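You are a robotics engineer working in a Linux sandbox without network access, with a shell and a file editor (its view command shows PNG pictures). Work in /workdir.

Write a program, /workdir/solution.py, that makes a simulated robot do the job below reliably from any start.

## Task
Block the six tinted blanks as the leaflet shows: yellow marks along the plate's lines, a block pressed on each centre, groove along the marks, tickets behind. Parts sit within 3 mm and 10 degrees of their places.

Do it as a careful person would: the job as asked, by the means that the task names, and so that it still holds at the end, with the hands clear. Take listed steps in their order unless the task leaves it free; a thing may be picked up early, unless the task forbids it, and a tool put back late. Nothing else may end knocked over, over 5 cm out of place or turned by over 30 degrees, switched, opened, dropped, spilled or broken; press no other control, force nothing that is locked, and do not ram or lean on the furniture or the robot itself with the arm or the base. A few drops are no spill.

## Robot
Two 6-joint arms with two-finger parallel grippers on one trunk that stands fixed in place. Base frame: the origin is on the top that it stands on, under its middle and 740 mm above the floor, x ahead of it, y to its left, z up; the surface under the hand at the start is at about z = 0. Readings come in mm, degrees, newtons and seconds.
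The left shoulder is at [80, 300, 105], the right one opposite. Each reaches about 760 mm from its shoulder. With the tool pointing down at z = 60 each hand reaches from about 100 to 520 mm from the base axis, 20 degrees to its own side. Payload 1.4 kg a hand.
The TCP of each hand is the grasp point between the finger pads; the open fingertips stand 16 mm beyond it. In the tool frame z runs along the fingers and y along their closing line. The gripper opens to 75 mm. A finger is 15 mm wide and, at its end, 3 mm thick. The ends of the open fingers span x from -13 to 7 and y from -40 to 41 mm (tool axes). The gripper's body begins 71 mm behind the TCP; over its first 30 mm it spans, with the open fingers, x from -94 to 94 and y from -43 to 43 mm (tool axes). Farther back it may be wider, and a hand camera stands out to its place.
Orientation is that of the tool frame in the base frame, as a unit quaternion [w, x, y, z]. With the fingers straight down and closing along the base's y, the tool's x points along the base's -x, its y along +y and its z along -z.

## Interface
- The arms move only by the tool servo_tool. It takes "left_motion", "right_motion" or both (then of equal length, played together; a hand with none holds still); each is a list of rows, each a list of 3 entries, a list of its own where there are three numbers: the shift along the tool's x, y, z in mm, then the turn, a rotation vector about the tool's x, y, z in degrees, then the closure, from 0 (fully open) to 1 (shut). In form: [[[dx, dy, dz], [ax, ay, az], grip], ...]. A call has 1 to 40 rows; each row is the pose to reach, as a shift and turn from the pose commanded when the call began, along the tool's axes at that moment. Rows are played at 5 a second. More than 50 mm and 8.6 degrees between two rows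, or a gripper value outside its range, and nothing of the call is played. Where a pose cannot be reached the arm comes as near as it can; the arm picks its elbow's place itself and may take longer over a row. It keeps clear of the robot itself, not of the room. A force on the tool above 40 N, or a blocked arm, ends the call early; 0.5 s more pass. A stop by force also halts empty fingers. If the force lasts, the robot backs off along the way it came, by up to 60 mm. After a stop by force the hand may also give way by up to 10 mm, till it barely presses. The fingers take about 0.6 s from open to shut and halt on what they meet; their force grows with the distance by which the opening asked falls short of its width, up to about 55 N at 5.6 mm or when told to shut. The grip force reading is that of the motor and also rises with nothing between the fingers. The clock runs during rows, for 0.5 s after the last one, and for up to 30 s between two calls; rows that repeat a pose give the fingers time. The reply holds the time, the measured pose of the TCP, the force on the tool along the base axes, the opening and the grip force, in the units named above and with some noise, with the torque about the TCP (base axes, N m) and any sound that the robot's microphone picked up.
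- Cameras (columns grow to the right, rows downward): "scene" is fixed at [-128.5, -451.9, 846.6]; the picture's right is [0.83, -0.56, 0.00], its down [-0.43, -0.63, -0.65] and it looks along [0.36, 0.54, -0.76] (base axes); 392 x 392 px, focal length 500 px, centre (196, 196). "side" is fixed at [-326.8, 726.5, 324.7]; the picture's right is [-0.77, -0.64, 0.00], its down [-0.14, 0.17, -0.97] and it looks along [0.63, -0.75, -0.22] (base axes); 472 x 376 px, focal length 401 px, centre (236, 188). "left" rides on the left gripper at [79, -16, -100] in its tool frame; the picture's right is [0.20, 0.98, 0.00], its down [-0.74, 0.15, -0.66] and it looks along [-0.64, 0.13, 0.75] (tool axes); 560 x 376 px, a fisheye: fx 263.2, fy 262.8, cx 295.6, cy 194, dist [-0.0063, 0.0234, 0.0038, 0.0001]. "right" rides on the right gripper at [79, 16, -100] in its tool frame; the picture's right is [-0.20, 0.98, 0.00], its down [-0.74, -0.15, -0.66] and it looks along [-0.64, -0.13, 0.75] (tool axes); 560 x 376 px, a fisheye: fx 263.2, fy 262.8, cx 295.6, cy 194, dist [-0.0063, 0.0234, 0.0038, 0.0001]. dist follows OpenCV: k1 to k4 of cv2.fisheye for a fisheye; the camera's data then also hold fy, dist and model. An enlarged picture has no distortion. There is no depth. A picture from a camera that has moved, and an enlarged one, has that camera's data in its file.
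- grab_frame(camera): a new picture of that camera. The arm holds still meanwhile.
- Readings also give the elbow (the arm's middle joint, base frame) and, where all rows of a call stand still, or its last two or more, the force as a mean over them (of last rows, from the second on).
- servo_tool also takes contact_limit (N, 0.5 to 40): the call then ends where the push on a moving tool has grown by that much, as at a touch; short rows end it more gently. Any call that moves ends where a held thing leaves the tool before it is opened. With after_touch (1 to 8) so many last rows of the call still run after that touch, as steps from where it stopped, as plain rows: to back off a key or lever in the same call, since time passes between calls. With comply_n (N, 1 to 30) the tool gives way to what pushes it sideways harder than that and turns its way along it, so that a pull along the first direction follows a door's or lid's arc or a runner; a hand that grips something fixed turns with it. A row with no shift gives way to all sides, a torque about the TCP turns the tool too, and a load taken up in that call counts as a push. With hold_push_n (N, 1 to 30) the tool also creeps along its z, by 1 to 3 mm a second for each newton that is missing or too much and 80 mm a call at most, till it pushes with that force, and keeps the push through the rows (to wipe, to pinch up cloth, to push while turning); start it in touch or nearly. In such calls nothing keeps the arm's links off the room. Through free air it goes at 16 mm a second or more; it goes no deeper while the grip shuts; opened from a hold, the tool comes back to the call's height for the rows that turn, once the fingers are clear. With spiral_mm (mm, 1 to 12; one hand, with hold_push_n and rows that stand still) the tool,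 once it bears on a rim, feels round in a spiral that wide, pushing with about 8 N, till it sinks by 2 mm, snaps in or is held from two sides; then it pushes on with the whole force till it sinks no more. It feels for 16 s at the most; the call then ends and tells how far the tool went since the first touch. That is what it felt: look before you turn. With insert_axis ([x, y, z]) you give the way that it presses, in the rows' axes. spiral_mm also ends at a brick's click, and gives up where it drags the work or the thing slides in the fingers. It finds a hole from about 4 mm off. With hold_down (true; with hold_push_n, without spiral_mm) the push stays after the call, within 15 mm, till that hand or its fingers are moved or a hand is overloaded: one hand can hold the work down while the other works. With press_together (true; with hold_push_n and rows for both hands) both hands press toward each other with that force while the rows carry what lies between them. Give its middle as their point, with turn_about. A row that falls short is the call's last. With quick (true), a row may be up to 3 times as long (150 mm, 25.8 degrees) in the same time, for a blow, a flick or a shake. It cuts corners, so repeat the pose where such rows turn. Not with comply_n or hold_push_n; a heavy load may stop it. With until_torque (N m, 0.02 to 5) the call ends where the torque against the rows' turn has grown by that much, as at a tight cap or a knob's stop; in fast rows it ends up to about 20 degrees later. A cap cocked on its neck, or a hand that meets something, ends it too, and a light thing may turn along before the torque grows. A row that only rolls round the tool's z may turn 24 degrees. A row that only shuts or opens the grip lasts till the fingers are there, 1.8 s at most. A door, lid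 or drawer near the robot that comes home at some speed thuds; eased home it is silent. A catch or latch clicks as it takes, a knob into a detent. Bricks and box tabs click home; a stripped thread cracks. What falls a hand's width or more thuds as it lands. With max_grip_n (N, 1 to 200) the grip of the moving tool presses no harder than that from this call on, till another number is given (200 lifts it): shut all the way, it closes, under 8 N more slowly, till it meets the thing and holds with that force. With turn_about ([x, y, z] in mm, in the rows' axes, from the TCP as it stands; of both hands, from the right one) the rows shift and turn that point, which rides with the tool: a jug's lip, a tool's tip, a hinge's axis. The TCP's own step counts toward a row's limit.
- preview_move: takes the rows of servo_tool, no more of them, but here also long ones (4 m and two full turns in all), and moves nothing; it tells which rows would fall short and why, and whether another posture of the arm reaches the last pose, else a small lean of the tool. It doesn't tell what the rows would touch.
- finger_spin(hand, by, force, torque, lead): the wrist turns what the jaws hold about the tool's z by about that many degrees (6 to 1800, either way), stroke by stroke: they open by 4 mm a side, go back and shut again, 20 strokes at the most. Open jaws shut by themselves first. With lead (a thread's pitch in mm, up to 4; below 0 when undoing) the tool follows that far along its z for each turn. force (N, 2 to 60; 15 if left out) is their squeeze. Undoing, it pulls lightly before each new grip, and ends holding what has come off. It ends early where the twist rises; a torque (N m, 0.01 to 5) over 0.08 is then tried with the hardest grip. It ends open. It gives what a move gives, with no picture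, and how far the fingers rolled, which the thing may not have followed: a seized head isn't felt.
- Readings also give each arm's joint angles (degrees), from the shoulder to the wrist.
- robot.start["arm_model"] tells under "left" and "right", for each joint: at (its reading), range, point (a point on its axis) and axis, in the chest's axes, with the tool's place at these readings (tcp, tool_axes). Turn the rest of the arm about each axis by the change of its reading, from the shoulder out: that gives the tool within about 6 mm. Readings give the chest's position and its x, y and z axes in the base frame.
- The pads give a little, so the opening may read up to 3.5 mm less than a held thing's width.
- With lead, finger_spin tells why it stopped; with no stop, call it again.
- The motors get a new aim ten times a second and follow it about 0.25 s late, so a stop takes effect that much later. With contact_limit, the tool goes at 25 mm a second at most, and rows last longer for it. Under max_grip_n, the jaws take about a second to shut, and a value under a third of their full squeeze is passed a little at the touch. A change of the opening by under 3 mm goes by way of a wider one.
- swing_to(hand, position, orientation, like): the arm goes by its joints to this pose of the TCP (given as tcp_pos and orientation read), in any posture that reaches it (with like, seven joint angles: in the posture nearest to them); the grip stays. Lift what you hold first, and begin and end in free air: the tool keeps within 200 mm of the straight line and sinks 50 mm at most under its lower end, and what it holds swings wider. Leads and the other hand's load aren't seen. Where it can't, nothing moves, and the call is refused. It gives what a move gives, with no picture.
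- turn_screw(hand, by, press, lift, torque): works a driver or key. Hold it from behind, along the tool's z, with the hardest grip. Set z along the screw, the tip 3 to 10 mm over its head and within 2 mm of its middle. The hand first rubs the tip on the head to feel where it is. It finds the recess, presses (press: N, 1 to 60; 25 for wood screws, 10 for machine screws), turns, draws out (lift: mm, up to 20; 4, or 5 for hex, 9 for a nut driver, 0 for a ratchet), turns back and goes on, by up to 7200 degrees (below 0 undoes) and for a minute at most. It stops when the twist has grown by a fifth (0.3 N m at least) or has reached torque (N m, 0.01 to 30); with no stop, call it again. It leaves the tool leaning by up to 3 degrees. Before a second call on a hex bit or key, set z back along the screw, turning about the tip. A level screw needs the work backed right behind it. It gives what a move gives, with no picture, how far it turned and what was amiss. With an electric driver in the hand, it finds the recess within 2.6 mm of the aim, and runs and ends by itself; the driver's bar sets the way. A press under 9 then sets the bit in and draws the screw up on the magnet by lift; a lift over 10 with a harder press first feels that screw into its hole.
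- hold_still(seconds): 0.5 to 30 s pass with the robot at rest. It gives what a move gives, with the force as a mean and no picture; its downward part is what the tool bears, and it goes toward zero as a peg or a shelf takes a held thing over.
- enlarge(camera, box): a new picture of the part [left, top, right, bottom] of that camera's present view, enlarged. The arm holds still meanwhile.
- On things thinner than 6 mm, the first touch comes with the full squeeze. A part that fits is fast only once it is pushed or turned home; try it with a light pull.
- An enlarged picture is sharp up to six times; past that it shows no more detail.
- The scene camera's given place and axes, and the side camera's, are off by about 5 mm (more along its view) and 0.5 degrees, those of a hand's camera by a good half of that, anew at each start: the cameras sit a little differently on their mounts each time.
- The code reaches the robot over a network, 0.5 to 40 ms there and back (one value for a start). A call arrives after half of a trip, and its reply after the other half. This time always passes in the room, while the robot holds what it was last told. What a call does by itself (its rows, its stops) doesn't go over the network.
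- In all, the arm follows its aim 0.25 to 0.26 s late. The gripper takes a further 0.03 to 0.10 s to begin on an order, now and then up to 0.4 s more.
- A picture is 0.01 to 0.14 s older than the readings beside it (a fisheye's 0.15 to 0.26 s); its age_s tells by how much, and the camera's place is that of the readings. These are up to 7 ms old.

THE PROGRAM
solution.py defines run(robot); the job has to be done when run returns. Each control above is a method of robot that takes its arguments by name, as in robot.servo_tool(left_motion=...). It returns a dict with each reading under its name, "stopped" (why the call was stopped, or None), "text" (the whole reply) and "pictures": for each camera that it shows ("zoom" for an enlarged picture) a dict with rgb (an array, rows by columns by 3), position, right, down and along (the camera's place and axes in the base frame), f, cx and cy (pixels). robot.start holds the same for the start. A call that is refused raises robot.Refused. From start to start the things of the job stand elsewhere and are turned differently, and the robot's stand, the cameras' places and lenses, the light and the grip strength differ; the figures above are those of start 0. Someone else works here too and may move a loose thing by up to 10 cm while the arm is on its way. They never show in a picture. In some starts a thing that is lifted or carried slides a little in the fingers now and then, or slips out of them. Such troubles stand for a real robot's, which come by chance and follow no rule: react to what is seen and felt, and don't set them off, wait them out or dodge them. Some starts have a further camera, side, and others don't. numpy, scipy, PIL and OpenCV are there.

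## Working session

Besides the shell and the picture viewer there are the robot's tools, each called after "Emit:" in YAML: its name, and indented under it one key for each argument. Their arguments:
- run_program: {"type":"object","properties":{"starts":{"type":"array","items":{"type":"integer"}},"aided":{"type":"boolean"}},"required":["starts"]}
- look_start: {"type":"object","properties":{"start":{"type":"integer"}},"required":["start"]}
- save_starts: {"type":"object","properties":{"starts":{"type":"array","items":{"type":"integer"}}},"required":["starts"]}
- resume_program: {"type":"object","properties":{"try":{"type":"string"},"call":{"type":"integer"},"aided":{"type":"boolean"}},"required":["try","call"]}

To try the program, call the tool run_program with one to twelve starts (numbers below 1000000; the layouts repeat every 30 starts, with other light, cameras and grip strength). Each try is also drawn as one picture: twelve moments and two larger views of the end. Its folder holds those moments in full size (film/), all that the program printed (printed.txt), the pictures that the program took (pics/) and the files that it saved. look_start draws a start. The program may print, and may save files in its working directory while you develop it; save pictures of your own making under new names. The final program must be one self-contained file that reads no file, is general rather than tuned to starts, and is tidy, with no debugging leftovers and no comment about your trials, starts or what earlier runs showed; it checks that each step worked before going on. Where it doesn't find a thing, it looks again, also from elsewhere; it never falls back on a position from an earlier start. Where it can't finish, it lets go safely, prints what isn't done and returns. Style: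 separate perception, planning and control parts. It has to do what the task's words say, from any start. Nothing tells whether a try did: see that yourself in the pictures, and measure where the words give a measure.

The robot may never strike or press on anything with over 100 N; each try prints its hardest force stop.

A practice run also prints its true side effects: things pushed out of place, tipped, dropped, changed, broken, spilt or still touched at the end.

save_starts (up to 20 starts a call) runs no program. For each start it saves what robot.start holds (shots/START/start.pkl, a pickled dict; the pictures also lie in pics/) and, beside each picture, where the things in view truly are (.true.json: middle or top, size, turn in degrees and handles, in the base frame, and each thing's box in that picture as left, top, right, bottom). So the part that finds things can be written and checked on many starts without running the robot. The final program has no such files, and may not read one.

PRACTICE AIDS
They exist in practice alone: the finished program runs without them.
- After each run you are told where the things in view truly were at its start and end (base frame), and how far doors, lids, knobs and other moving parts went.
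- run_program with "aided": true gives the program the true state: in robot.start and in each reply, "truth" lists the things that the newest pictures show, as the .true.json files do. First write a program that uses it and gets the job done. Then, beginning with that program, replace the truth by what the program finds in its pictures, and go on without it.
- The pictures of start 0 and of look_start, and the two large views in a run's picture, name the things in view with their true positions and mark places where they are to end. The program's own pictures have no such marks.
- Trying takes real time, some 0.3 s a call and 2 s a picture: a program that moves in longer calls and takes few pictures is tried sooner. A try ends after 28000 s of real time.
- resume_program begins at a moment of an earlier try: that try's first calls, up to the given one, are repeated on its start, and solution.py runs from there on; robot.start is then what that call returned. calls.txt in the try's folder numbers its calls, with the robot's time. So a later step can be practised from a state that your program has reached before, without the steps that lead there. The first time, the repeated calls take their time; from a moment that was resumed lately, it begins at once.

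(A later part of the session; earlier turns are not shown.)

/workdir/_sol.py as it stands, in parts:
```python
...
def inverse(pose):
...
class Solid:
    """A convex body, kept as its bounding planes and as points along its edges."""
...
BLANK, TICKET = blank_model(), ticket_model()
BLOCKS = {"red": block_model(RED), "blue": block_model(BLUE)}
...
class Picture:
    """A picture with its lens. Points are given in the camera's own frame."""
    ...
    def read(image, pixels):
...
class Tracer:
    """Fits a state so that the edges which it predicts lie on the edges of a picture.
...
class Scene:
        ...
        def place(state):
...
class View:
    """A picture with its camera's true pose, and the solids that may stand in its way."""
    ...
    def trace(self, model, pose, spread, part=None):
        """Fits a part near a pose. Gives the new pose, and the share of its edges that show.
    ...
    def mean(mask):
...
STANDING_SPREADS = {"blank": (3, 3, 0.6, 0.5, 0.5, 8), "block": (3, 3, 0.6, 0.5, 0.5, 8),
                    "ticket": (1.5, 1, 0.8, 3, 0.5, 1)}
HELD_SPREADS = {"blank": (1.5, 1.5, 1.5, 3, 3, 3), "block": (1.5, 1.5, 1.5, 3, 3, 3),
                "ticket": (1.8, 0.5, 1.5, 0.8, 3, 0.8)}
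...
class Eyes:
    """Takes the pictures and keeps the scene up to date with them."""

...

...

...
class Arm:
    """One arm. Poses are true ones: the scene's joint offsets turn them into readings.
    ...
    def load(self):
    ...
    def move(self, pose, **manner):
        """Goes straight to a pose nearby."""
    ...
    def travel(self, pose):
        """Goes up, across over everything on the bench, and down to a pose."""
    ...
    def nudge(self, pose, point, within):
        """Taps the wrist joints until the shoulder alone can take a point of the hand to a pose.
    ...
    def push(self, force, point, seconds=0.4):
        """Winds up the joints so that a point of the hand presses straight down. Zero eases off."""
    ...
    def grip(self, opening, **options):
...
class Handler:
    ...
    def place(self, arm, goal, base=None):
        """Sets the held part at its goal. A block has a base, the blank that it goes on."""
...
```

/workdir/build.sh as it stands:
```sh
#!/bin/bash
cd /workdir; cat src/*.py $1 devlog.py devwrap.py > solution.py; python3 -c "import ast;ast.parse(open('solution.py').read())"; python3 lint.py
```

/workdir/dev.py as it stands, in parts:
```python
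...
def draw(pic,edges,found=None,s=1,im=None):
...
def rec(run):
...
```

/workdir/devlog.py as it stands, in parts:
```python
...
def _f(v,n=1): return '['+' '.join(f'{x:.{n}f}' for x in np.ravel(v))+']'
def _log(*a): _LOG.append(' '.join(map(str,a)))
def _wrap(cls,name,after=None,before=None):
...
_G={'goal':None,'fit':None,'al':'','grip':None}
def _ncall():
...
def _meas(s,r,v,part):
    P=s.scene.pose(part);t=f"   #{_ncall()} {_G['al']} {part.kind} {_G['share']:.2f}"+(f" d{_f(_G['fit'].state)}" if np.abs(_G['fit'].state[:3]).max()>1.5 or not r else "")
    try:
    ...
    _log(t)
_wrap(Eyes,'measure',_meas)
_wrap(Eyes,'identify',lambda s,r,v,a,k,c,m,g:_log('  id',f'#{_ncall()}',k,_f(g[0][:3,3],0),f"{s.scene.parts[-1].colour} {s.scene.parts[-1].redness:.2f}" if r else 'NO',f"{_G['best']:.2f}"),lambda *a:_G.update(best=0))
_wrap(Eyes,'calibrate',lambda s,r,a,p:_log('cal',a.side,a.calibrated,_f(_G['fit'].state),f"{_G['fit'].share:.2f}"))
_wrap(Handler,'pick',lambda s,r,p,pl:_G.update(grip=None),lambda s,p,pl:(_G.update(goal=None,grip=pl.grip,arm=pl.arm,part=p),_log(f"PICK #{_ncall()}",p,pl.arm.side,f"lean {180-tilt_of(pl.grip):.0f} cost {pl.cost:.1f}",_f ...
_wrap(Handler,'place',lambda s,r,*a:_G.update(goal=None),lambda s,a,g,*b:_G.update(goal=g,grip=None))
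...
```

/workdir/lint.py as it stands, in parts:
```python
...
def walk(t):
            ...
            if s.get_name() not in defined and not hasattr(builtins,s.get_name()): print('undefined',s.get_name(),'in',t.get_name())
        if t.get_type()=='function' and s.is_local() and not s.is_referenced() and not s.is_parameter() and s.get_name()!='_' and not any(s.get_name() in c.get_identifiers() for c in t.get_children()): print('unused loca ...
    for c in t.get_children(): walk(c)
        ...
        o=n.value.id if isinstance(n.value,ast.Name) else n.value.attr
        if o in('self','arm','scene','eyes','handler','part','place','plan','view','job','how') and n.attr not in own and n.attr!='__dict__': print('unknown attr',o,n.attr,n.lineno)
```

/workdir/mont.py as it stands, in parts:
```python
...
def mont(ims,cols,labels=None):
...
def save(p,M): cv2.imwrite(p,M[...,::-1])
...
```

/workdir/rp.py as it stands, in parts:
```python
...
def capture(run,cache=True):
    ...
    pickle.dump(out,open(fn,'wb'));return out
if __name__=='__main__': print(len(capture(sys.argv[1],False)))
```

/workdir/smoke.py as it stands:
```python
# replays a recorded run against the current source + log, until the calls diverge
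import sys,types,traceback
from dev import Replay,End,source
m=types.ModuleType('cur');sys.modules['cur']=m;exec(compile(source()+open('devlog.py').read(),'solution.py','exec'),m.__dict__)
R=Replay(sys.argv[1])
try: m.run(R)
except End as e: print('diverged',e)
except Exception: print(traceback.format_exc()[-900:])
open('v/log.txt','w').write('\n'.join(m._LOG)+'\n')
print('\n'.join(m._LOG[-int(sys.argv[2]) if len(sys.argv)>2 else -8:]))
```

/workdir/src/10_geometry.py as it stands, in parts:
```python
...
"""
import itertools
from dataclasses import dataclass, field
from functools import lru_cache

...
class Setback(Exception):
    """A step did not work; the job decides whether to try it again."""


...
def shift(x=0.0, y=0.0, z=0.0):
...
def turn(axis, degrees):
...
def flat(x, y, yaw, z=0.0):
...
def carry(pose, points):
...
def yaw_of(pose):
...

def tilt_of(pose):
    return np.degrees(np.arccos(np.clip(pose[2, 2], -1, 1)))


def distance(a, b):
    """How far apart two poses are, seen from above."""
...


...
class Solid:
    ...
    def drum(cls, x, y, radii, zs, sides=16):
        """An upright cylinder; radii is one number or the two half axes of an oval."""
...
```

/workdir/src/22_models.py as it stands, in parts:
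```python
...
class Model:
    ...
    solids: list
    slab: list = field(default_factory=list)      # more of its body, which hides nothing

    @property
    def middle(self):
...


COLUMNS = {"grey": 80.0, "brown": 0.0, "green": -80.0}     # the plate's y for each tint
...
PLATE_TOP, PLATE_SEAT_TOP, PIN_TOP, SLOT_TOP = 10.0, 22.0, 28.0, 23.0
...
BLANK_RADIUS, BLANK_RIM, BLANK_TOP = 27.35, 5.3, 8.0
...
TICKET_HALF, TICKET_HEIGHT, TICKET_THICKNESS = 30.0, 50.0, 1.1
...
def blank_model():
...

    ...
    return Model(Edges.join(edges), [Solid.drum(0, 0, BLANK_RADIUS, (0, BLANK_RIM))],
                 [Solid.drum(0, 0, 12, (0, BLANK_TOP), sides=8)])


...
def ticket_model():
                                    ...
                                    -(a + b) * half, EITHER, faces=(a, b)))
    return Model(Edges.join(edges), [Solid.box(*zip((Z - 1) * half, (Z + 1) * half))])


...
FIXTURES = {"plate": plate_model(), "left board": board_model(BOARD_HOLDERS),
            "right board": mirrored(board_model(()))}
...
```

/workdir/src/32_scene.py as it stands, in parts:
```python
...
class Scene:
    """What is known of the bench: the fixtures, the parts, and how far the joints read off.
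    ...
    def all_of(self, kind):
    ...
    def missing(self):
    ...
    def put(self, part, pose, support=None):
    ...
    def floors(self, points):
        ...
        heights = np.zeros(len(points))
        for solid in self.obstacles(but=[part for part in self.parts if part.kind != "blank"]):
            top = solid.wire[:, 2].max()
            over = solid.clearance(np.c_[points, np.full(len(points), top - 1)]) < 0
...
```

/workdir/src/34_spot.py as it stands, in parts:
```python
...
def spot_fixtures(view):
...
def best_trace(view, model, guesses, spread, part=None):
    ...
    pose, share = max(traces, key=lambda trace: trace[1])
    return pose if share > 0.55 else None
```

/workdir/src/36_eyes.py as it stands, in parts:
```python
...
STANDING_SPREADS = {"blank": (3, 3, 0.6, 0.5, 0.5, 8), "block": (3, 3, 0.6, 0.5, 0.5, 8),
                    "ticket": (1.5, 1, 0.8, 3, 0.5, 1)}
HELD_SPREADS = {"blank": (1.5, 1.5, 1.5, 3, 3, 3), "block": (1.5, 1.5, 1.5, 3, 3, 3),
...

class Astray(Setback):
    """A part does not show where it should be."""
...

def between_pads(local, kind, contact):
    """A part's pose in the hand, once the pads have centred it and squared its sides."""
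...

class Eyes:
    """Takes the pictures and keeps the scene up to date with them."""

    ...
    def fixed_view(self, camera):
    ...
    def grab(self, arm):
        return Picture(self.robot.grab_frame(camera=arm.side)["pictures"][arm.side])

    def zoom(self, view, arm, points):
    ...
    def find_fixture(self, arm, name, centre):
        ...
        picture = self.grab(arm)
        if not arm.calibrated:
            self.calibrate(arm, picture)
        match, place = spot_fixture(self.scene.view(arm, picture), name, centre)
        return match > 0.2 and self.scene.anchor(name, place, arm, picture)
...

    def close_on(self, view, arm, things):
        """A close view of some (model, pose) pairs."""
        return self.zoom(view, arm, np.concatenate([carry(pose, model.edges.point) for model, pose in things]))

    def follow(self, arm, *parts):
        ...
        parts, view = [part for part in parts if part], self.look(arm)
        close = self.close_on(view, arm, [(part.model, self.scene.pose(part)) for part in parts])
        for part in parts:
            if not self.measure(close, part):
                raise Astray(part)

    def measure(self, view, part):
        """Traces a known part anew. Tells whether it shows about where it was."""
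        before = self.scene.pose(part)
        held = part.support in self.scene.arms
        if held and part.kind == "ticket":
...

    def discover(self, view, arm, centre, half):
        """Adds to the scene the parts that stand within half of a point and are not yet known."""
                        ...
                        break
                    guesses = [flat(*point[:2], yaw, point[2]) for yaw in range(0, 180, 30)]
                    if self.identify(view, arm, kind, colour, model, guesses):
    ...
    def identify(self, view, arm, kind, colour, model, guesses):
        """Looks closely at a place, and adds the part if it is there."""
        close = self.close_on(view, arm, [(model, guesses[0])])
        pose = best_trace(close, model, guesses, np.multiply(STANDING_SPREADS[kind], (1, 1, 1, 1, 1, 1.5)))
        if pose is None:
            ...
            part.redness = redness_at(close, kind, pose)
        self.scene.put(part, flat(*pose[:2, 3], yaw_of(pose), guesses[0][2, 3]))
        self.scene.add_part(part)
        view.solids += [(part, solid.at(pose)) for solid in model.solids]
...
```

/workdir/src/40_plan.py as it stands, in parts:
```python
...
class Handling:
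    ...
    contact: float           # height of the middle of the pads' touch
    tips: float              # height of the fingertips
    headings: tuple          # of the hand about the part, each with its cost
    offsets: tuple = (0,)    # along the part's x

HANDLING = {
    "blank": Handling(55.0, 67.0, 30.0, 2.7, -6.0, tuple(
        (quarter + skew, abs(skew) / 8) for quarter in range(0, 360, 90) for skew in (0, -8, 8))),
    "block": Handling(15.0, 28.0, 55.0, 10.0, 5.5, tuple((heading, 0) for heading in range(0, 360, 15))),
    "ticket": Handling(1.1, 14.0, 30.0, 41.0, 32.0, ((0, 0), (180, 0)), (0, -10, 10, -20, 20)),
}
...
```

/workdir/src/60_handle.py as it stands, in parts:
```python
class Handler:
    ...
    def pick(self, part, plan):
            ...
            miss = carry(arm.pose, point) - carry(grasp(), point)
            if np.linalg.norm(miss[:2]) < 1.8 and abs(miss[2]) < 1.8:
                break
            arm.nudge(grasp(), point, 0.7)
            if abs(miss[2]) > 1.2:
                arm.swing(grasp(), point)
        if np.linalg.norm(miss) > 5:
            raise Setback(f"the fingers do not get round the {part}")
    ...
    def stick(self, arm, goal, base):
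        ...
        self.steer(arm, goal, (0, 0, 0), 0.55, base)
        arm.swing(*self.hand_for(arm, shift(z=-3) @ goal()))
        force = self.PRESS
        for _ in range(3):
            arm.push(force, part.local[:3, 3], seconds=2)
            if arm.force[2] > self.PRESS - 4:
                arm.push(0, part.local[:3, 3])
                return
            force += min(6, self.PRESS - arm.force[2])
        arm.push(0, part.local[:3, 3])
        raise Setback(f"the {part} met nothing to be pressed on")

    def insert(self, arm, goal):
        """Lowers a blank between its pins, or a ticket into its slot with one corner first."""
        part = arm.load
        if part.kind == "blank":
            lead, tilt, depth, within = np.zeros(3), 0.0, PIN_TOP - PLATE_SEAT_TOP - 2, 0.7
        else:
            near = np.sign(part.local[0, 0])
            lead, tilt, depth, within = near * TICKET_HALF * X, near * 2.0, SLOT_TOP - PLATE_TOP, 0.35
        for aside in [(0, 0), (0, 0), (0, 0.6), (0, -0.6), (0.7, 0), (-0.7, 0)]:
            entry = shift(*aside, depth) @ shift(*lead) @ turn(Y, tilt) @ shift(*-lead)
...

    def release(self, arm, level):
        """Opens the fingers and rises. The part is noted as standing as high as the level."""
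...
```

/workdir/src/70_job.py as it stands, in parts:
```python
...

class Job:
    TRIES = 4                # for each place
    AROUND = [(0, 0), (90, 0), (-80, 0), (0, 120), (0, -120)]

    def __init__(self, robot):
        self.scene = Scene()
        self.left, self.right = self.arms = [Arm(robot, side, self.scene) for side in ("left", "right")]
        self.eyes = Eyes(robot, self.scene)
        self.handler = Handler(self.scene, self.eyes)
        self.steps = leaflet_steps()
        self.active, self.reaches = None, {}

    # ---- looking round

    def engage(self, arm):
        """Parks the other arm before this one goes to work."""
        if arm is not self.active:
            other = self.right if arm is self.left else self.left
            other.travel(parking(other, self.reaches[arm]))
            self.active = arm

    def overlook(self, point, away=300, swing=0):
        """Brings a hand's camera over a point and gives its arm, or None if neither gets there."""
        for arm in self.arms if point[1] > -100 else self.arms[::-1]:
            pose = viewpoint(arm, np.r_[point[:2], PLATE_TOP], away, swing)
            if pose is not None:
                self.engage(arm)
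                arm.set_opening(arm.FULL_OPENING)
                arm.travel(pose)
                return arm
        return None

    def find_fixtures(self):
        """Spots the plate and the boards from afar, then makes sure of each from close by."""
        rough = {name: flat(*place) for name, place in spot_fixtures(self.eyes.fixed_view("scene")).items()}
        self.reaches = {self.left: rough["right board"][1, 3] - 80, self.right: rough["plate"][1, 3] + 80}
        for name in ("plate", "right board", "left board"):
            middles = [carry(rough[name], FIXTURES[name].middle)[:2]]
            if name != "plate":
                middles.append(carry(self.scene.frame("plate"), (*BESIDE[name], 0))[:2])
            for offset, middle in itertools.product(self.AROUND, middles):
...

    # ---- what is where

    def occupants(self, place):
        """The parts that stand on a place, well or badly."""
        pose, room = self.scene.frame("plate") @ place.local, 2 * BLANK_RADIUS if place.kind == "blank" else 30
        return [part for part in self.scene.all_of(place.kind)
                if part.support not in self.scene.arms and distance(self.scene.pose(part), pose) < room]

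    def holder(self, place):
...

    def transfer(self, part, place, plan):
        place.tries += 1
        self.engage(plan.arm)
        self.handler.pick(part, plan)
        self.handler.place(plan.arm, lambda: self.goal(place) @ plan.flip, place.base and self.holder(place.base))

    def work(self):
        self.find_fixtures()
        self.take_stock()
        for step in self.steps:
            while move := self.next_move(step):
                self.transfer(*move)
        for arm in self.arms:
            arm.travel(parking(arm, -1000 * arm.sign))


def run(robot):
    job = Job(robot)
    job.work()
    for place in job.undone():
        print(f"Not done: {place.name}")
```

```bash
cd /workdir && cat > b1.py <<'E'
from dev import *
import _sol
from rp import capture
def cases(run):
    S,C=rec(run)
    for c in capture(run):
        pic=Picture(C[c['i']-1][2]['pictures']['zoom'],c['white'])
        part=object()
        v=View(pic,c['cam'],[(part if o=='self' else o,Solid(p,w)) for o,p,w in c['solids']])
        m={'blank':BLANK,'ticket':TICKET}.get(c['kind']) or BLOCKS[c['colour']]
        yield c,v,m,part
last={}
_p=Tracer.polish
def P(s,st): last['fit']=_p(s,st);last['t']=s;return last['fit']
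Tracer.polish=P
def show(c,v,m,part,s=1):
    held=c['support'] in('left','right')
    pose,share=v.trace(m,c['before'],np.array((HELD_SPREADS if held else STANDING_SPREADS)[c['kind']]),part)
    f=last['fit'];e=last['t'].place(f.state)
    return draw(v.picture,e,f.found,s),share,[round(f.found[e.channel==ch].mean(),2) for ch in np.unique(e.channel)]
if __name__=='__main__':
    want=[int(a) for a in sys.argv[2:]];ims=[];L=[]
    for c,v,m,part in cases(sys.argv[1]):
        if c['i'] in want:
            im,share,g=show(c,v,m,part);ims.append(cv2.resize(im,(440,440),interpolation=cv2.INTER_AREA));L.append(f"{c['i']} {g}".replace('np.float64',''))
    save('v/b1.png',mont(ims,3,L))
E
python3 b1.py 018 88 113 155 219 583 46
```

```text
(no output)
```

View /workdir/v/b1.png

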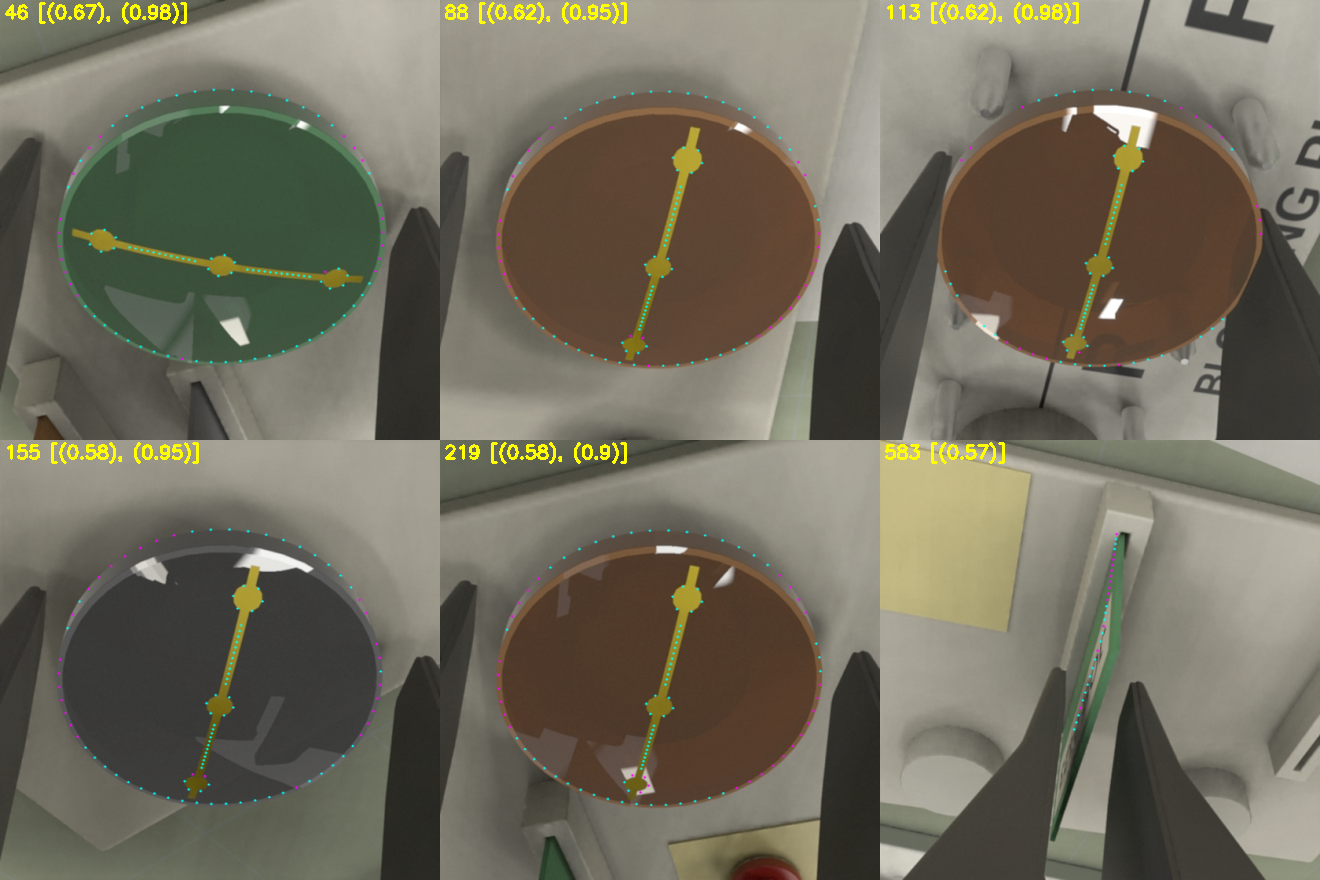

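```bash
cd /workdir && python3 -c "
import json
t=json.load(open('shots/0/pics/000_scene.true.json'))
print([k for k in t])
for x in t['things']: print({k:v for k,v in x.items() if k!='box'})
" | cut -c1-220; sed -n 1,6p runs/018_start2/calls.txt | cut -c1-200; python3 - <<'E'
from dev import *
S,C=rec('018')
print(C[257][2]['text'][:1200])
E
```

```text
['time_s', 'things']
{'name': 'tinted blank', 'centre': [274.0, 259.0, 24.0], 'size': [55.0, 55.0, 8.0], 'yaw': -51.0, 'tilt': 0, 'foot_top_z': [20.0, 28.0]}
{'name': 'edging block', 'centre': [254.0, 335.0, 16.0], 'size': [25.0, 19.0, 14.0], 'yaw': -86.0, 'tilt': 0, 'foot_top_z': [9.0, 23.0]}
{'name': 'tinted blank', 'centre': [351.0, -120.0, 24.0], 'size': [55.0, 55.0, 8.0], 'yaw': -141.0, 'tilt': 0, 'foot_top_z': [20.0, 28.0]}
{'name': 'edging block', 'centre': [160.0, -184.0, 16.0], 'size': [25.0, 19.0, 14.0], 'yaw': 59.0, 'tilt': 0, 'foot_top_z': [9.0, 23.0]}
{'name': 'job ticket', 'centre': [457.0, 336.0, 33.0], 'size': [60.0, 1.0, 50.0], 'yaw': -86.0, 'tilt': 3, 'foot_top_z': [8.0, 58.0]}
{'name': 'tinted blank', 'centre': [181.0, -117.0, 24.0], 'size': [55.0, 55.0, 8.0], 'yaw': -11.0, 'tilt': 0, 'foot_top_z': [20.0, 28.0]}
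{'name': 'edging block', 'centre': [299.0, 338.0, 16.0], 'size': [25.0, 19.0, 14.0], 'yaw': -86.0, 'tilt': 0, 'foot_top_z': [9.0, 23.0]}
{'name': 'tinted blank', 'centre': [359.0, 264.0, 24.0], 'size': [55.0, 55.0, 8.0], 'yaw': -111.0, 'tilt': 0, 'foot_top_z': [20.0, 28.0]}
{'name': 'edging block', 'centre': [209.0, -194.0, 16.0], 'size': [25.0, 19.0, 14.0], 'yaw': -91.0, 'tilt': 0, 'foot_top_z': [9.0, 23.0]}
{'name': 'job ticket', 'centre': [492.0, 338.0, 33.0], 'size': [60.0, 1.0, 50.0], 'yaw': -86.0, 'tilt': 3, 'foot_top_z': [8.0, 58.0]}
{'name': 'tinted blank', 'centre': [444.0, 270.0, 24.0], 'size': [55.0, 55.0, 8.0], 'yaw': -26.0, 'tilt': 0, 'foot_top_z': [20.0, 28.0]}
{'name': 'edging block', 'centre': [344.0, 341.0, 16.0], 'size': [25.0, 19.0, 14.0], 'yaw': -86.0, 'tilt': 0, 'foot_top_z': [9.0, 23.0]}
{'name': 'tinted blank', 'centre': [266.0, -118.0, 24.0], 'size': [55.0, 55.0, 8.0], 'yaw': -71.0, 'tilt': 0, 'foot_top_z': [20.0, 28.0]}
{'name': 'edging block', 'centre': [254.0, -195.0, 16.0], 'size': [25.0, 19.0, 14.0], 'yaw': -91.0, 'tilt': 0, 'foot_top_z': [9.0, 23.0]}
{'name': 'job ticket', 'centre': [387.0, 331.0, 33.0], 'size': [60.0, 1.0, 50.0], 'yaw': -86.0, 'tilt': 3, 'foot_top_z': [8.0, 58.0]}
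{'name': 'right safety lens', 'centre': [358.0, -306.0, 23.0], 'size': [46.0, 36.0, 6.0], 'yaw': -90.0, 'tilt': 0, 'foot_top_z': [20.0, 26.0]}
1 0.1 s grab_frame
2 4.5 s servo_tool
3 9.5 s servo_tool
4 9.5 s grab_frame
5 9.6 s enlarge
6 13.1 s servo_tool
time: 255.9
left_tcp_pos: [308.8, 266.3, 47.6]
left_orientation: [-0.017, 0.583, 0.812, -0.027]
left_contact_force: [-2.7, 1.1, 3.3]
left_torque: [-0.09, -0.12, 0.02]
left_grip_width: 13.6
left_gripper_force: 50.4
left_joint angles: [14.7, 5.8, 0.0, 116.5, 60.6, 87.8, -56.7]
left_elbow: [105.0, 288.0, 367.9]
right_tcp_pos: [213.3, -407.1, 147.5]
right_orientation: [-0.001, 0.296, 0.955, -0.001]
right_contact_force: [0.3, -0.1, 0.3]
right_torque: [-0.01, 0.01, 0.0]
right_grip_width: 75.0
right_gripper_force: 0.1
right_joint angles: [-34.7, -8.7, 0.0, 107.5, 81.3, 90.2, -0.3]
right_elbow: [44.0, -289.0, 365.9]
left joints allow a turn about the tool's z of: [60.0, -190.0]
chest position: [0.0, 0.1, 105.1]
chest axes: [[1.0, 0.0, 0.0001], [0.0, 1.0, 0.0], [-0.0001, 0.0, 1.0]]
```

```bash
cd /workdir && cat > b2.py <<'E'
from b1 import *
prev=None
for c,v,m,part in cases('018'):
    if c['support']=='plate' and c['kind'] in('block','blank') and c['i'] in (264,292,332,366)or (c['support']=='plate' and c['kind']=='block'):
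        pose,share=v.trace(m,c['after'],np.array((3,3,4,.3,.3,8)),part)
        print(c['i'],c['kind'],round(share,2),(inverse(c['plate'])@pose)[:3,3],(inverse(c['plate'])@c['after'])[:3,3], 'sd z',np.sqrt(last['fit'].covariance[2,2]).round(2))
E
python3 b2.py
```

```text
264 block 0.83 [-40.48  80.69  31.86] [-40.08  80.07  30.  ] sd z 0.96
264 blank 0.81 [-40.54  79.74  22.9 ] [-40.47  79.63  22.  ] sd z 0.39
292 block 0.81 [-39.87   0.66  30.87] [-39.64   0.3   30.  ] sd z 1.14
292 blank 0.92 [-40.64   1.11  23.03] [-40.53   0.94  22.  ] sd z 0.41
332 block 0.72 [-42.87 -78.51  31.23] [-42.58 -78.91  30.  ] sd z 1.03
332 blank 0.92 [-41.8  -79.78  22.25] [-41.78 -79.82  22.  ] sd z 0.43
366 block 0.81 [38.08 80.6  32.42] [38.64 79.74 30.  ] sd z 1.02
366 blank 0.88 [39.16 79.94 23.43] [39.37 79.72 22.  ] sd z 0.41
408 block 0.76 [37.53 -0.78 31.21] [38.05 -0.5  30.  ] sd z 1.08
437 block 0.78 [ 37.18 -79.66  29.8 ] [ 37.13 -79.7   30.  ] sd z 1.09
```

```bash
cd /workdir && python3 - <<'E'
import re
def sub(fn,a,b):
    s=open(fn).read(); assert s.count(a)==1,(fn,a,s.count(a)); open(fn,'w').write(s.replace(a,b))
# --- thresholds
sub('src/22_models.py','''    slab: list = field(default_factory=list)      # more of its body, which hides nothing
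''','''    slab: list = field(default_factory=list)      # more of its body, which hides nothing
    enough: float = 0.5                           # the share of its edges that has to show
''')
sub('src/22_models.py','''[Solid.drum(0, 0, 12, (0, BLANK_TOP), sides=8)])''','''[Solid.drum(0, 0, 12, (0, BLANK_TOP), sides=8)], enough=0.42)''')
sub('src/22_models.py','''(Z + 1) * half))])''','''(Z + 1) * half))], enough=0.6)''')
sub('src/34_spot.py','share > 0.55','share > model.enough')
# --- eyes
f='src/36_eyes.py'
sub(f,'''"ticket": (1.5, 1, 0.8, 3, 0.5, 1)}''','''"ticket": (1.5, 1, 0.8, 2, 0.5, 1)}''')
sub(f,'''class Eyes:
''','''def trace_standing(view, kind, model, guesses, part=None):
    """The level pose of a part that stands at about one of the guesses, or None.

    A ticket may lean either way in its slot, which tells its place better than the trace does.
    """
    leans = (0, -3.5, 3.5) if kind == "ticket" else (0,)
    pose = best_trace(view, model, [guess @ turn(X, lean) for guess in guesses for lean in leans],
                      STANDING_SPREADS[kind], part)
    if pose is None:
        return None
    return guesses[0] if kind == "ticket" else flat(*pose[:2, 3], yaw_of(pose), guesses[0][2, 3])


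def trace_held(view, part, hand):
    """The pose of a part between the fingers, in which it may have slid, or None."""
    local = between_pads(part.local, "ticket", TICKET_HEIGHT - 9) if part.kind == "ticket" else part.local
    for widening in (1, 3):
        pose = best_trace(view, part.model, [hand @ local], np.multiply(HELD_SPREADS[part.kind], widening), part)
        if pose is not None:
            return pose
    return None


class Eyes:
''')
s=open(f).read()
a=s.index('        before = self.scene.pose(part)\n        held');b=s.index('    def discover')
s=s[:a]+'''        if part.support in self.scene.arms:
            pose = trace_held(view, part, self.scene.frame(part.support))
        else:
            pose = trace_standing(view, part.kind, part.model, [self.scene.pose(part)], part)
        if pose is not None:
            self.scene.put(part, pose, part.support)
        return pose is not None

'''+s[b:]
open(f,'w').write(s)
sub(f,'''best_trace(close, model, guesses, np.multiply(STANDING_SPREADS[kind], (1, 1, 1, 1, 1, 1.5)))''','''trace_standing(close, kind, model, guesses)''')
sub(f,'''        self.scene.put(part, flat(*pose[:2, 3], yaw_of(pose), guesses[0][2, 3]))
''','''        self.scene.put(part, pose)
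''')
sub(f,'''for yaw in range(0, 180, 30)]''','''for yaw in range(0, 180, 20)]''')
sub(f,'''        return Picture(self.robot.grab_frame(camera=arm.side)["pictures"][arm.side])
''','''        picture = Picture(self.robot.grab_frame(camera=arm.side)["pictures"][arm.side])
        if not arm.calibrated and not arm.load and arm.opening > 60:
            self.calibrate(arm, picture)
        return picture
''')
sub(f,'''        if not arm.calibrated:
            self.calibrate(arm, picture)
        match''','''        match''')
# --- plan
f='src/40_plan.py'
sub(f,'''    tips: float              # height of the fingertips
''','''    tips: float              # height of the fingertips
    slack: float             # by how much the grasp may be off, sideways or in height
''')
sub(f,'2.7, -6.0, tuple(','2.7, -6.0, 2.8, tuple(')
sub(f,'10.0, 5.5, tuple(','10.0, 5.5, 2.0, tuple(')
sub(f,'41.0, 32.0, ((0','41.0, 32.0, 2.5, ((0')
# --- handler
f='src/60_handle.py'
sub(f,'''            if np.linalg.norm(miss[:2]) < 1.8 and abs(miss[2]) < 1.8:
                break
            arm.nudge(grasp(), point, 0.7)
            if abs(miss[2]) > 1.2:
                arm.swing(grasp(), point)
''','''            if max(np.linalg.norm(miss[:2]), abs(miss[2])) < how.slack:
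                break
            arm.nudge(grasp(), point, 0.9)
            if abs(miss[2]) > 1.2:
                arm.swing(shift(z=-np.sign(miss[2])) @ grasp(), point)
''')
s=open(f).read()
a=s.index('    def release')
s=s[:a]+'''    def release(self, arm, pose):
        """Opens the fingers and rises, leaving the held part at about a pose."""
        part = arm.load
        self.scene.put(part, pose)
        self.withdraw(arm, part)

    @staticmethod
    def withdraw(arm, part):
        arm.grip(HANDLING[part.kind].opening)
        arm.move(shift(z=HOVER) @ arm.pose, pace=0.5)

    def put_back(self, arm, origin):
        """Returns the held part to where it came from: by sight if it can, else by the readings."""
        try:
            self.place(arm, origin)
        except Setback:
            if arm.load:
                hand = self.hand_for(arm, origin())[0]
                arm.travel(shift(z=HOVER) @ hand)
                arm.move(hand, pace=0.2, free=False)
                self.release(arm, origin())
'''
open(f,'w').write(s)
sub(f,'''        if part.kind == "blank":
            lead, tilt, depth, within = np.zeros(3), 0.0, PIN_TOP - PLATE_SEAT_TOP - 2, 0.7
        else:
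            near = np.sign(part.local[0, 0])
            lead, tilt, depth, within = near * TICKET_HALF * X, near * 2.0, SLOT_TOP - PLATE_TOP, 0.35
''','''        if part.kind == "ticket":
            near = np.sign(part.local[0, 0])
            lead, tilt, depth, within = near * TICKET_HALF * X, near * 2.0, SLOT_TOP - PLATE_TOP, 0.35
        else:
            lead, tilt, depth, within = np.zeros(3), 0.0, PIN_TOP - PLATE_SEAT_TOP - 2, 0.7
''')
s=open(f).read()
a=s.index('        arm.swing(*self.hand_for(arm, shift(z=-3) @ goal()))');b=s.index('    def insert')
s=s[:a]+'''        try:
            arm.swing(*self.hand_for(arm, shift(z=-3) @ goal()))
            self.press(arm, part)
        except Setback:
            self.release(arm, goal())        # lifting it now would lift the blank as well
            raise

    def press(self, arm, part):
        force = self.PRESS
        for _ in range(4):
            arm.push(force, part.local[:3, 3], seconds=2)
            felt = arm.force[2]
            if felt > self.PRESS - 4:
                break
            force += min(5, self.PRESS - felt)
        arm.push(0, part.local[:3, 3])
        if felt < self.PRESS / 2:
            raise Setback(f"the {part} met nothing to be pressed on")

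'''+s[b:]
open(f,'w').write(s)
# --- job
f='src/70_job.py'
s=open(f).read()
a=s.index('class Job:');b=s.index('    # ---- what is where')
s=s[:a]+'''class Job:
    TRIES, ROUNDS = 5, 3     # for each place, and for the whole job
    AROUND = [(0, 0), (90, 0), (-80, 0), (0, 120), (0, -120)]
    SWEEP = list(itertools.product((250, 430), range(-300, 501, 200)))

    def __init__(self, robot):
        self.scene = Scene()
        self.left, self.right = self.arms = [Arm(robot, side, self.scene) for side in ("left", "right")]
        self.eyes = Eyes(robot, self.scene)
        self.handler = Handler(self.scene, self.eyes)
        self.steps = leaflet_steps()
        self.active, self.rough = None, {}

    # ---- looking round

    def middle(self, name):
        """The middle (x, y) of a fixture, as well as it is known."""
        frame = self.scene.frame(name) if name in self.scene.fixtures else flat(*self.rough[name])
        return carry(frame, FIXTURES[name].middle)[:2]

    def engage(self, arm):
        """Parks the other arm before this one goes to work."""
        if arm is not self.active:
            if arm is self.left:
                self.right.travel(parking(self.right, self.middle("right board")[1] - 45))
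            else:
                self.left.travel(parking(self.left, self.middle("plate")[1] + 80))
            self.active = arm

    def overlook(self, point, away, swing=0, first=None):
        """Brings a hand's camera over a point and gives its arm, or None if neither gets there."""
        for arm in sorted(self.arms, key=lambda arm: arm is not (first or self.active)):
            pose = viewpoint(arm, np.r_[point[:2], PLATE_TOP], away, swing)
            if pose is not None:
                self.engage(arm)
                arm.travel(pose)
                return arm
        return None

    def find_fixtures(self):
        """Spots the plate and the boards from afar, then makes sure of each from close by."""
        self.rough = spot_fixtures(self.eyes.fixed_view("scene"))
        for name, first in (("plate", self.left), ("left board", self.left), ("right board", self.right)):
            middles = [self.middle(name)]
            if name != "plate":
                middles.append(carry(self.scene.frame("plate"), (*BESIDE[name], 0))[:2])
            for point in [middle + offset for offset in self.AROUND for middle in middles] + self.SWEEP:
                arm = self.overlook(point, 330, first=first)
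                if arm and self.eyes.find_fixture(arm, name, point):
                    break
            else:
                raise Setback(f"the {name} cannot be found")
            self.eyes.discover(self.eyes.look(arm), arm, self.middle(name), 170)

    def take_stock(self, *hints):
        """Looks from one place after another, first near the hints, until every part is known."""
        middles = [self.middle(name) for name in self.scene.fixtures]
        views = [(centre + offset, swing) for group in (hints, middles)
                 for offset, swing in zip(self.AROUND, (0, 0, 0, 30, -30)) for centre in group]
        for point, swing in views:
            if not self.scene.missing():
                return
            arm = self.overlook(point, 260, swing)
            if arm:
                self.eyes.discover(self.eyes.look(arm), arm, point, 170)

    def inspect(self):
        """Looks over the plate once more, and forgets the parts that do not show where they were."""
        for y in COLUMNS.values():
            point = carry(self.scene.frame("plate"), (30, y, 0))
            arm = self.overlook(point, 200)
            if arm:
                view = self.eyes.look(arm)
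                for part in [part for part in self.scene.parts
                             if part.support == "plate" and abs(part.local[1, 3] - y) < 40]:
                    if not self.eyes.measure(self.eyes.close_on(view, arm, [part]), part):
                        self.scene.parts.remove(part)
        self.take_stock(self.middle("plate"))

'''+s[b:]
a=s.index('    def transfer')
s=s[:a]+'''    def transfer(self, part, place, plan):
        """Takes a part to its place. After a setback it frees the hand and finds the part anew."""
        arm, support, local = plan.arm, part.support, part.local

        def origin():
            return self.scene.frame(support) @ local

        place.tries += 1
        self.engage(arm)
        try:
            self.handler.pick(part, plan)
            self.handler.place(arm, lambda: self.goal(place) @ plan.flip, place.base and self.holder(place.base))
        except Setback as setback:
            print(f"Trying again for {place.name}: {setback}")
            doubtful = {part, setback.part or part}
            hints = [self.scene.pose(other)[:2, 3] for other in doubtful]
            if arm.load and self.handler.holds(arm, part):
                self.handler.put_back(arm, origin)
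                hints.append(origin()[:2, 3])
            else:
                self.handler.withdraw(arm, part)
            self.scene.parts = [other for other in self.scene.parts if other not in doubtful]
            self.take_stock(*hints)

    def work(self):
        for _ in range(self.ROUNDS):
            try:
                self.find_fixtures()
                self.take_stock()
                while move := next(filter(None, map(self.next_move, self.steps)), None):
                    self.transfer(*move)
                self.inspect()
                if not any(map(self.next_move, self.steps)):
                    return
            except Setback as setback:
                print(f"Starting over: {setback}")
                self.let_go()

    def let_go(self):
        """Lowers whatever is still held onto what lies under it, and leaves it there."""
        arm = self.active
        if arm and arm.load:
            part, pose = arm.load, self.scene.pose(arm.load)
            drop = max(0.0, pose[2, 3] - self.scene.floors(pose[None, :2, 3])[0])
            self.scene.parts.remove(part)
            with suppress(Setback):
                arm.move(shift(z=-drop) @ arm.pose, pace=0.2, free=False)
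            with suppress(Setback):
                self.handler.withdraw(arm, part)

    def finish(self):
        if self.active:
            with suppress(Setback):
                self.active.travel(parking(self.active, -1000 * self.active.sign))
        for place in self.undone():
            print(f"Not done: {place.name}")


def run(robot):
    job = Job(robot)
    job.work()
    job.finish()
'''
open(f,'w').write(s)
f='src/10_geometry.py'
sub(f,'import itertools\n','import itertools\nfrom contextlib import suppress\n')
sub(f,'''    """A step did not work; the job decides whether to try it again."""
''','''    """A step did not work, perhaps because a part was not where it was thought to be."""

    def __init__(self, reason, part=None):
        super().__init__(reason)
        self.part = part
''')
f='src/36_eyes.py'
s=open(f).read()
a=s.index('class Astray');b=s.index('def between_pads')
open(f,'w').write(s[:a]+s[b:])
sub(f,'raise Astray(part)','raise Setback(f"the {part} is not where it was", part)')
sub(f,'''    def close_on(self, view, arm, things):
        """A close view of some (model, pose) pairs."""
        return self.zoom(view, arm, np.concatenate([carry(pose, model.edges.point) for model, pose in things]))
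''','''    def close_on(self, view, arm, parts):
        points = [carry(self.scene.pose(part), part.model.edges.point) for part in parts]
        return self.zoom(view, arm, np.concatenate(points))
''')
sub(f,'self.close_on(view, arm, [(part.model, self.scene.pose(part)) for part in parts])','self.close_on(view, arm, parts)')
sub(f,'self.close_on(view, arm, [(model, guesses[0])])','self.zoom(view, arm, carry(guesses[0], model.edges.point))')
sub('src/32_scene.py','''but=[part for part in self.parts if part.kind != "blank"])''','''but=[part for part in self.parts
                                         if part.kind != "blank" or part.support in self.arms])''')
sub('src/70_job.py','''        pose, room = self.scene.frame("plate") @ place.local, 2 * BLANK_RADIUS if place.kind == "blank" else 30
        return [part for part in self.scene.all_of(place.kind)
                if part.support not in self.scene.arms and distance(self.scene.pose(part), pose) < room]
''','''        pose, room = self.scene.frame("plate") @ place.local, 2 * BLANK_RADIUS if place.kind == "blank" else 30
        return [part for part in self.scene.all_of(place.kind)
                if part.support not in self.scene.arms and distance(self.scene.pose(part), pose) < room]
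''')
s=open('src/10_geometry.py').read()
a=s.index('def tilt_of');b=s.index('def distance')
open('src/10_geometry.py','w').write(s[:a]+s[b:])
s=open('devlog.py').read()
s=s.replace("_LOG=[]\n","_LOG=[]\ndef _tilt(p): return np.degrees(np.arccos(np.clip(p[2,2],-1,1)))\n").replace('tilt_of(','_tilt(')
s=s.replace("_wrap(Eyes,'measure',_meas)","_wrap(Eyes,'measure',_meas,lambda *a:_G.update(best=0))").replace("{part.kind} {_G['share']:.2f}","{part.kind} {_G['best']:.2f}")
s+='''_wrap(Handler,'put_back',None,lambda s,a,o:_log(f'PUT BACK #{_ncall()}'))
_wrap(Job,'inspect',None,lambda s:(_G.update(goal=None,grip=None),_log(f'INSPECT #{_ncall()}')))
_wrap(Job,'take_stock',None,lambda s,*h:(_G.update(goal=None,grip=None),s.scene.missing() and _log(f'STOCK #{_ncall()}',s.scene.missing(),_f(h,0))))
_wrap(Job,'finish',lambda s,r:_log('END',f'#{_ncall()}',[p.name for p in s.undone()],*[f"\\n  {p} {p.support} {_f(np.r_[p.local[:3,3],yaw_of(p.local)])}" for p in s.scene.parts]))
for _n in ('pick','place','steer','insert','press'): _wrap(Handler,_n)
_wrap(Eyes,'look')
'''
open('devlog.py','w').write(s)
s=open('lint.py').read()
s=s.replace("if t.get_type()=='function' and s.is_local()","if False and s.is_local()").replace("and n.attr!='__dict__'","and n.attr not in('__dict__','faces','inward')")
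open('lint.py','w').write(s)
E
./build.sh; sed -n '/def floors/,/return heights/p' src/32_scene.py
```

```text
unused globals [] unused methods []
    def floors(self, points):
        """The height of whatever would bear a part at each (x, y)."""
        heights = np.zeros(len(points))
        for solid in self.obstacles(but=[part for part in self.parts
                                         if part.kind != "blank" or part.support in self.arms]):
            top = solid.wire[:, 2].max()
            over = solid.clearance(np.c_[points, np.full(len(points), top - 1)]) < 0
            heights[over] = np.maximum(heights[over], top)
        return heights
```

```bash
cd /workdir && python3 - <<'E'
def sub(fn,a,b):
    s=open(fn).read(); assert s.count(a)==1,(fn,a,s.count(a)); open(fn,'w').write(s.replace(a,b))
sub('src/70_job.py','''            self.eyes.discover(self.eyes.look(arm), arm, self.middle(name), 170)
''','''            if name != "plate":
                self.eyes.discover(self.eyes.look(arm), arm, self.middle(name), 170)
''')
E
./build.sh; python3 smoke.py 018 6
```

```text
unused globals [] unused methods []
diverged (7, 'servo_tool')
cal left True [-4.0 -3.6 1.2 0.1 -0.1 0.1] 0.99
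anchor #5 plate True al 0.83 [340 180 3] [353.4 193.7 2.3]
```

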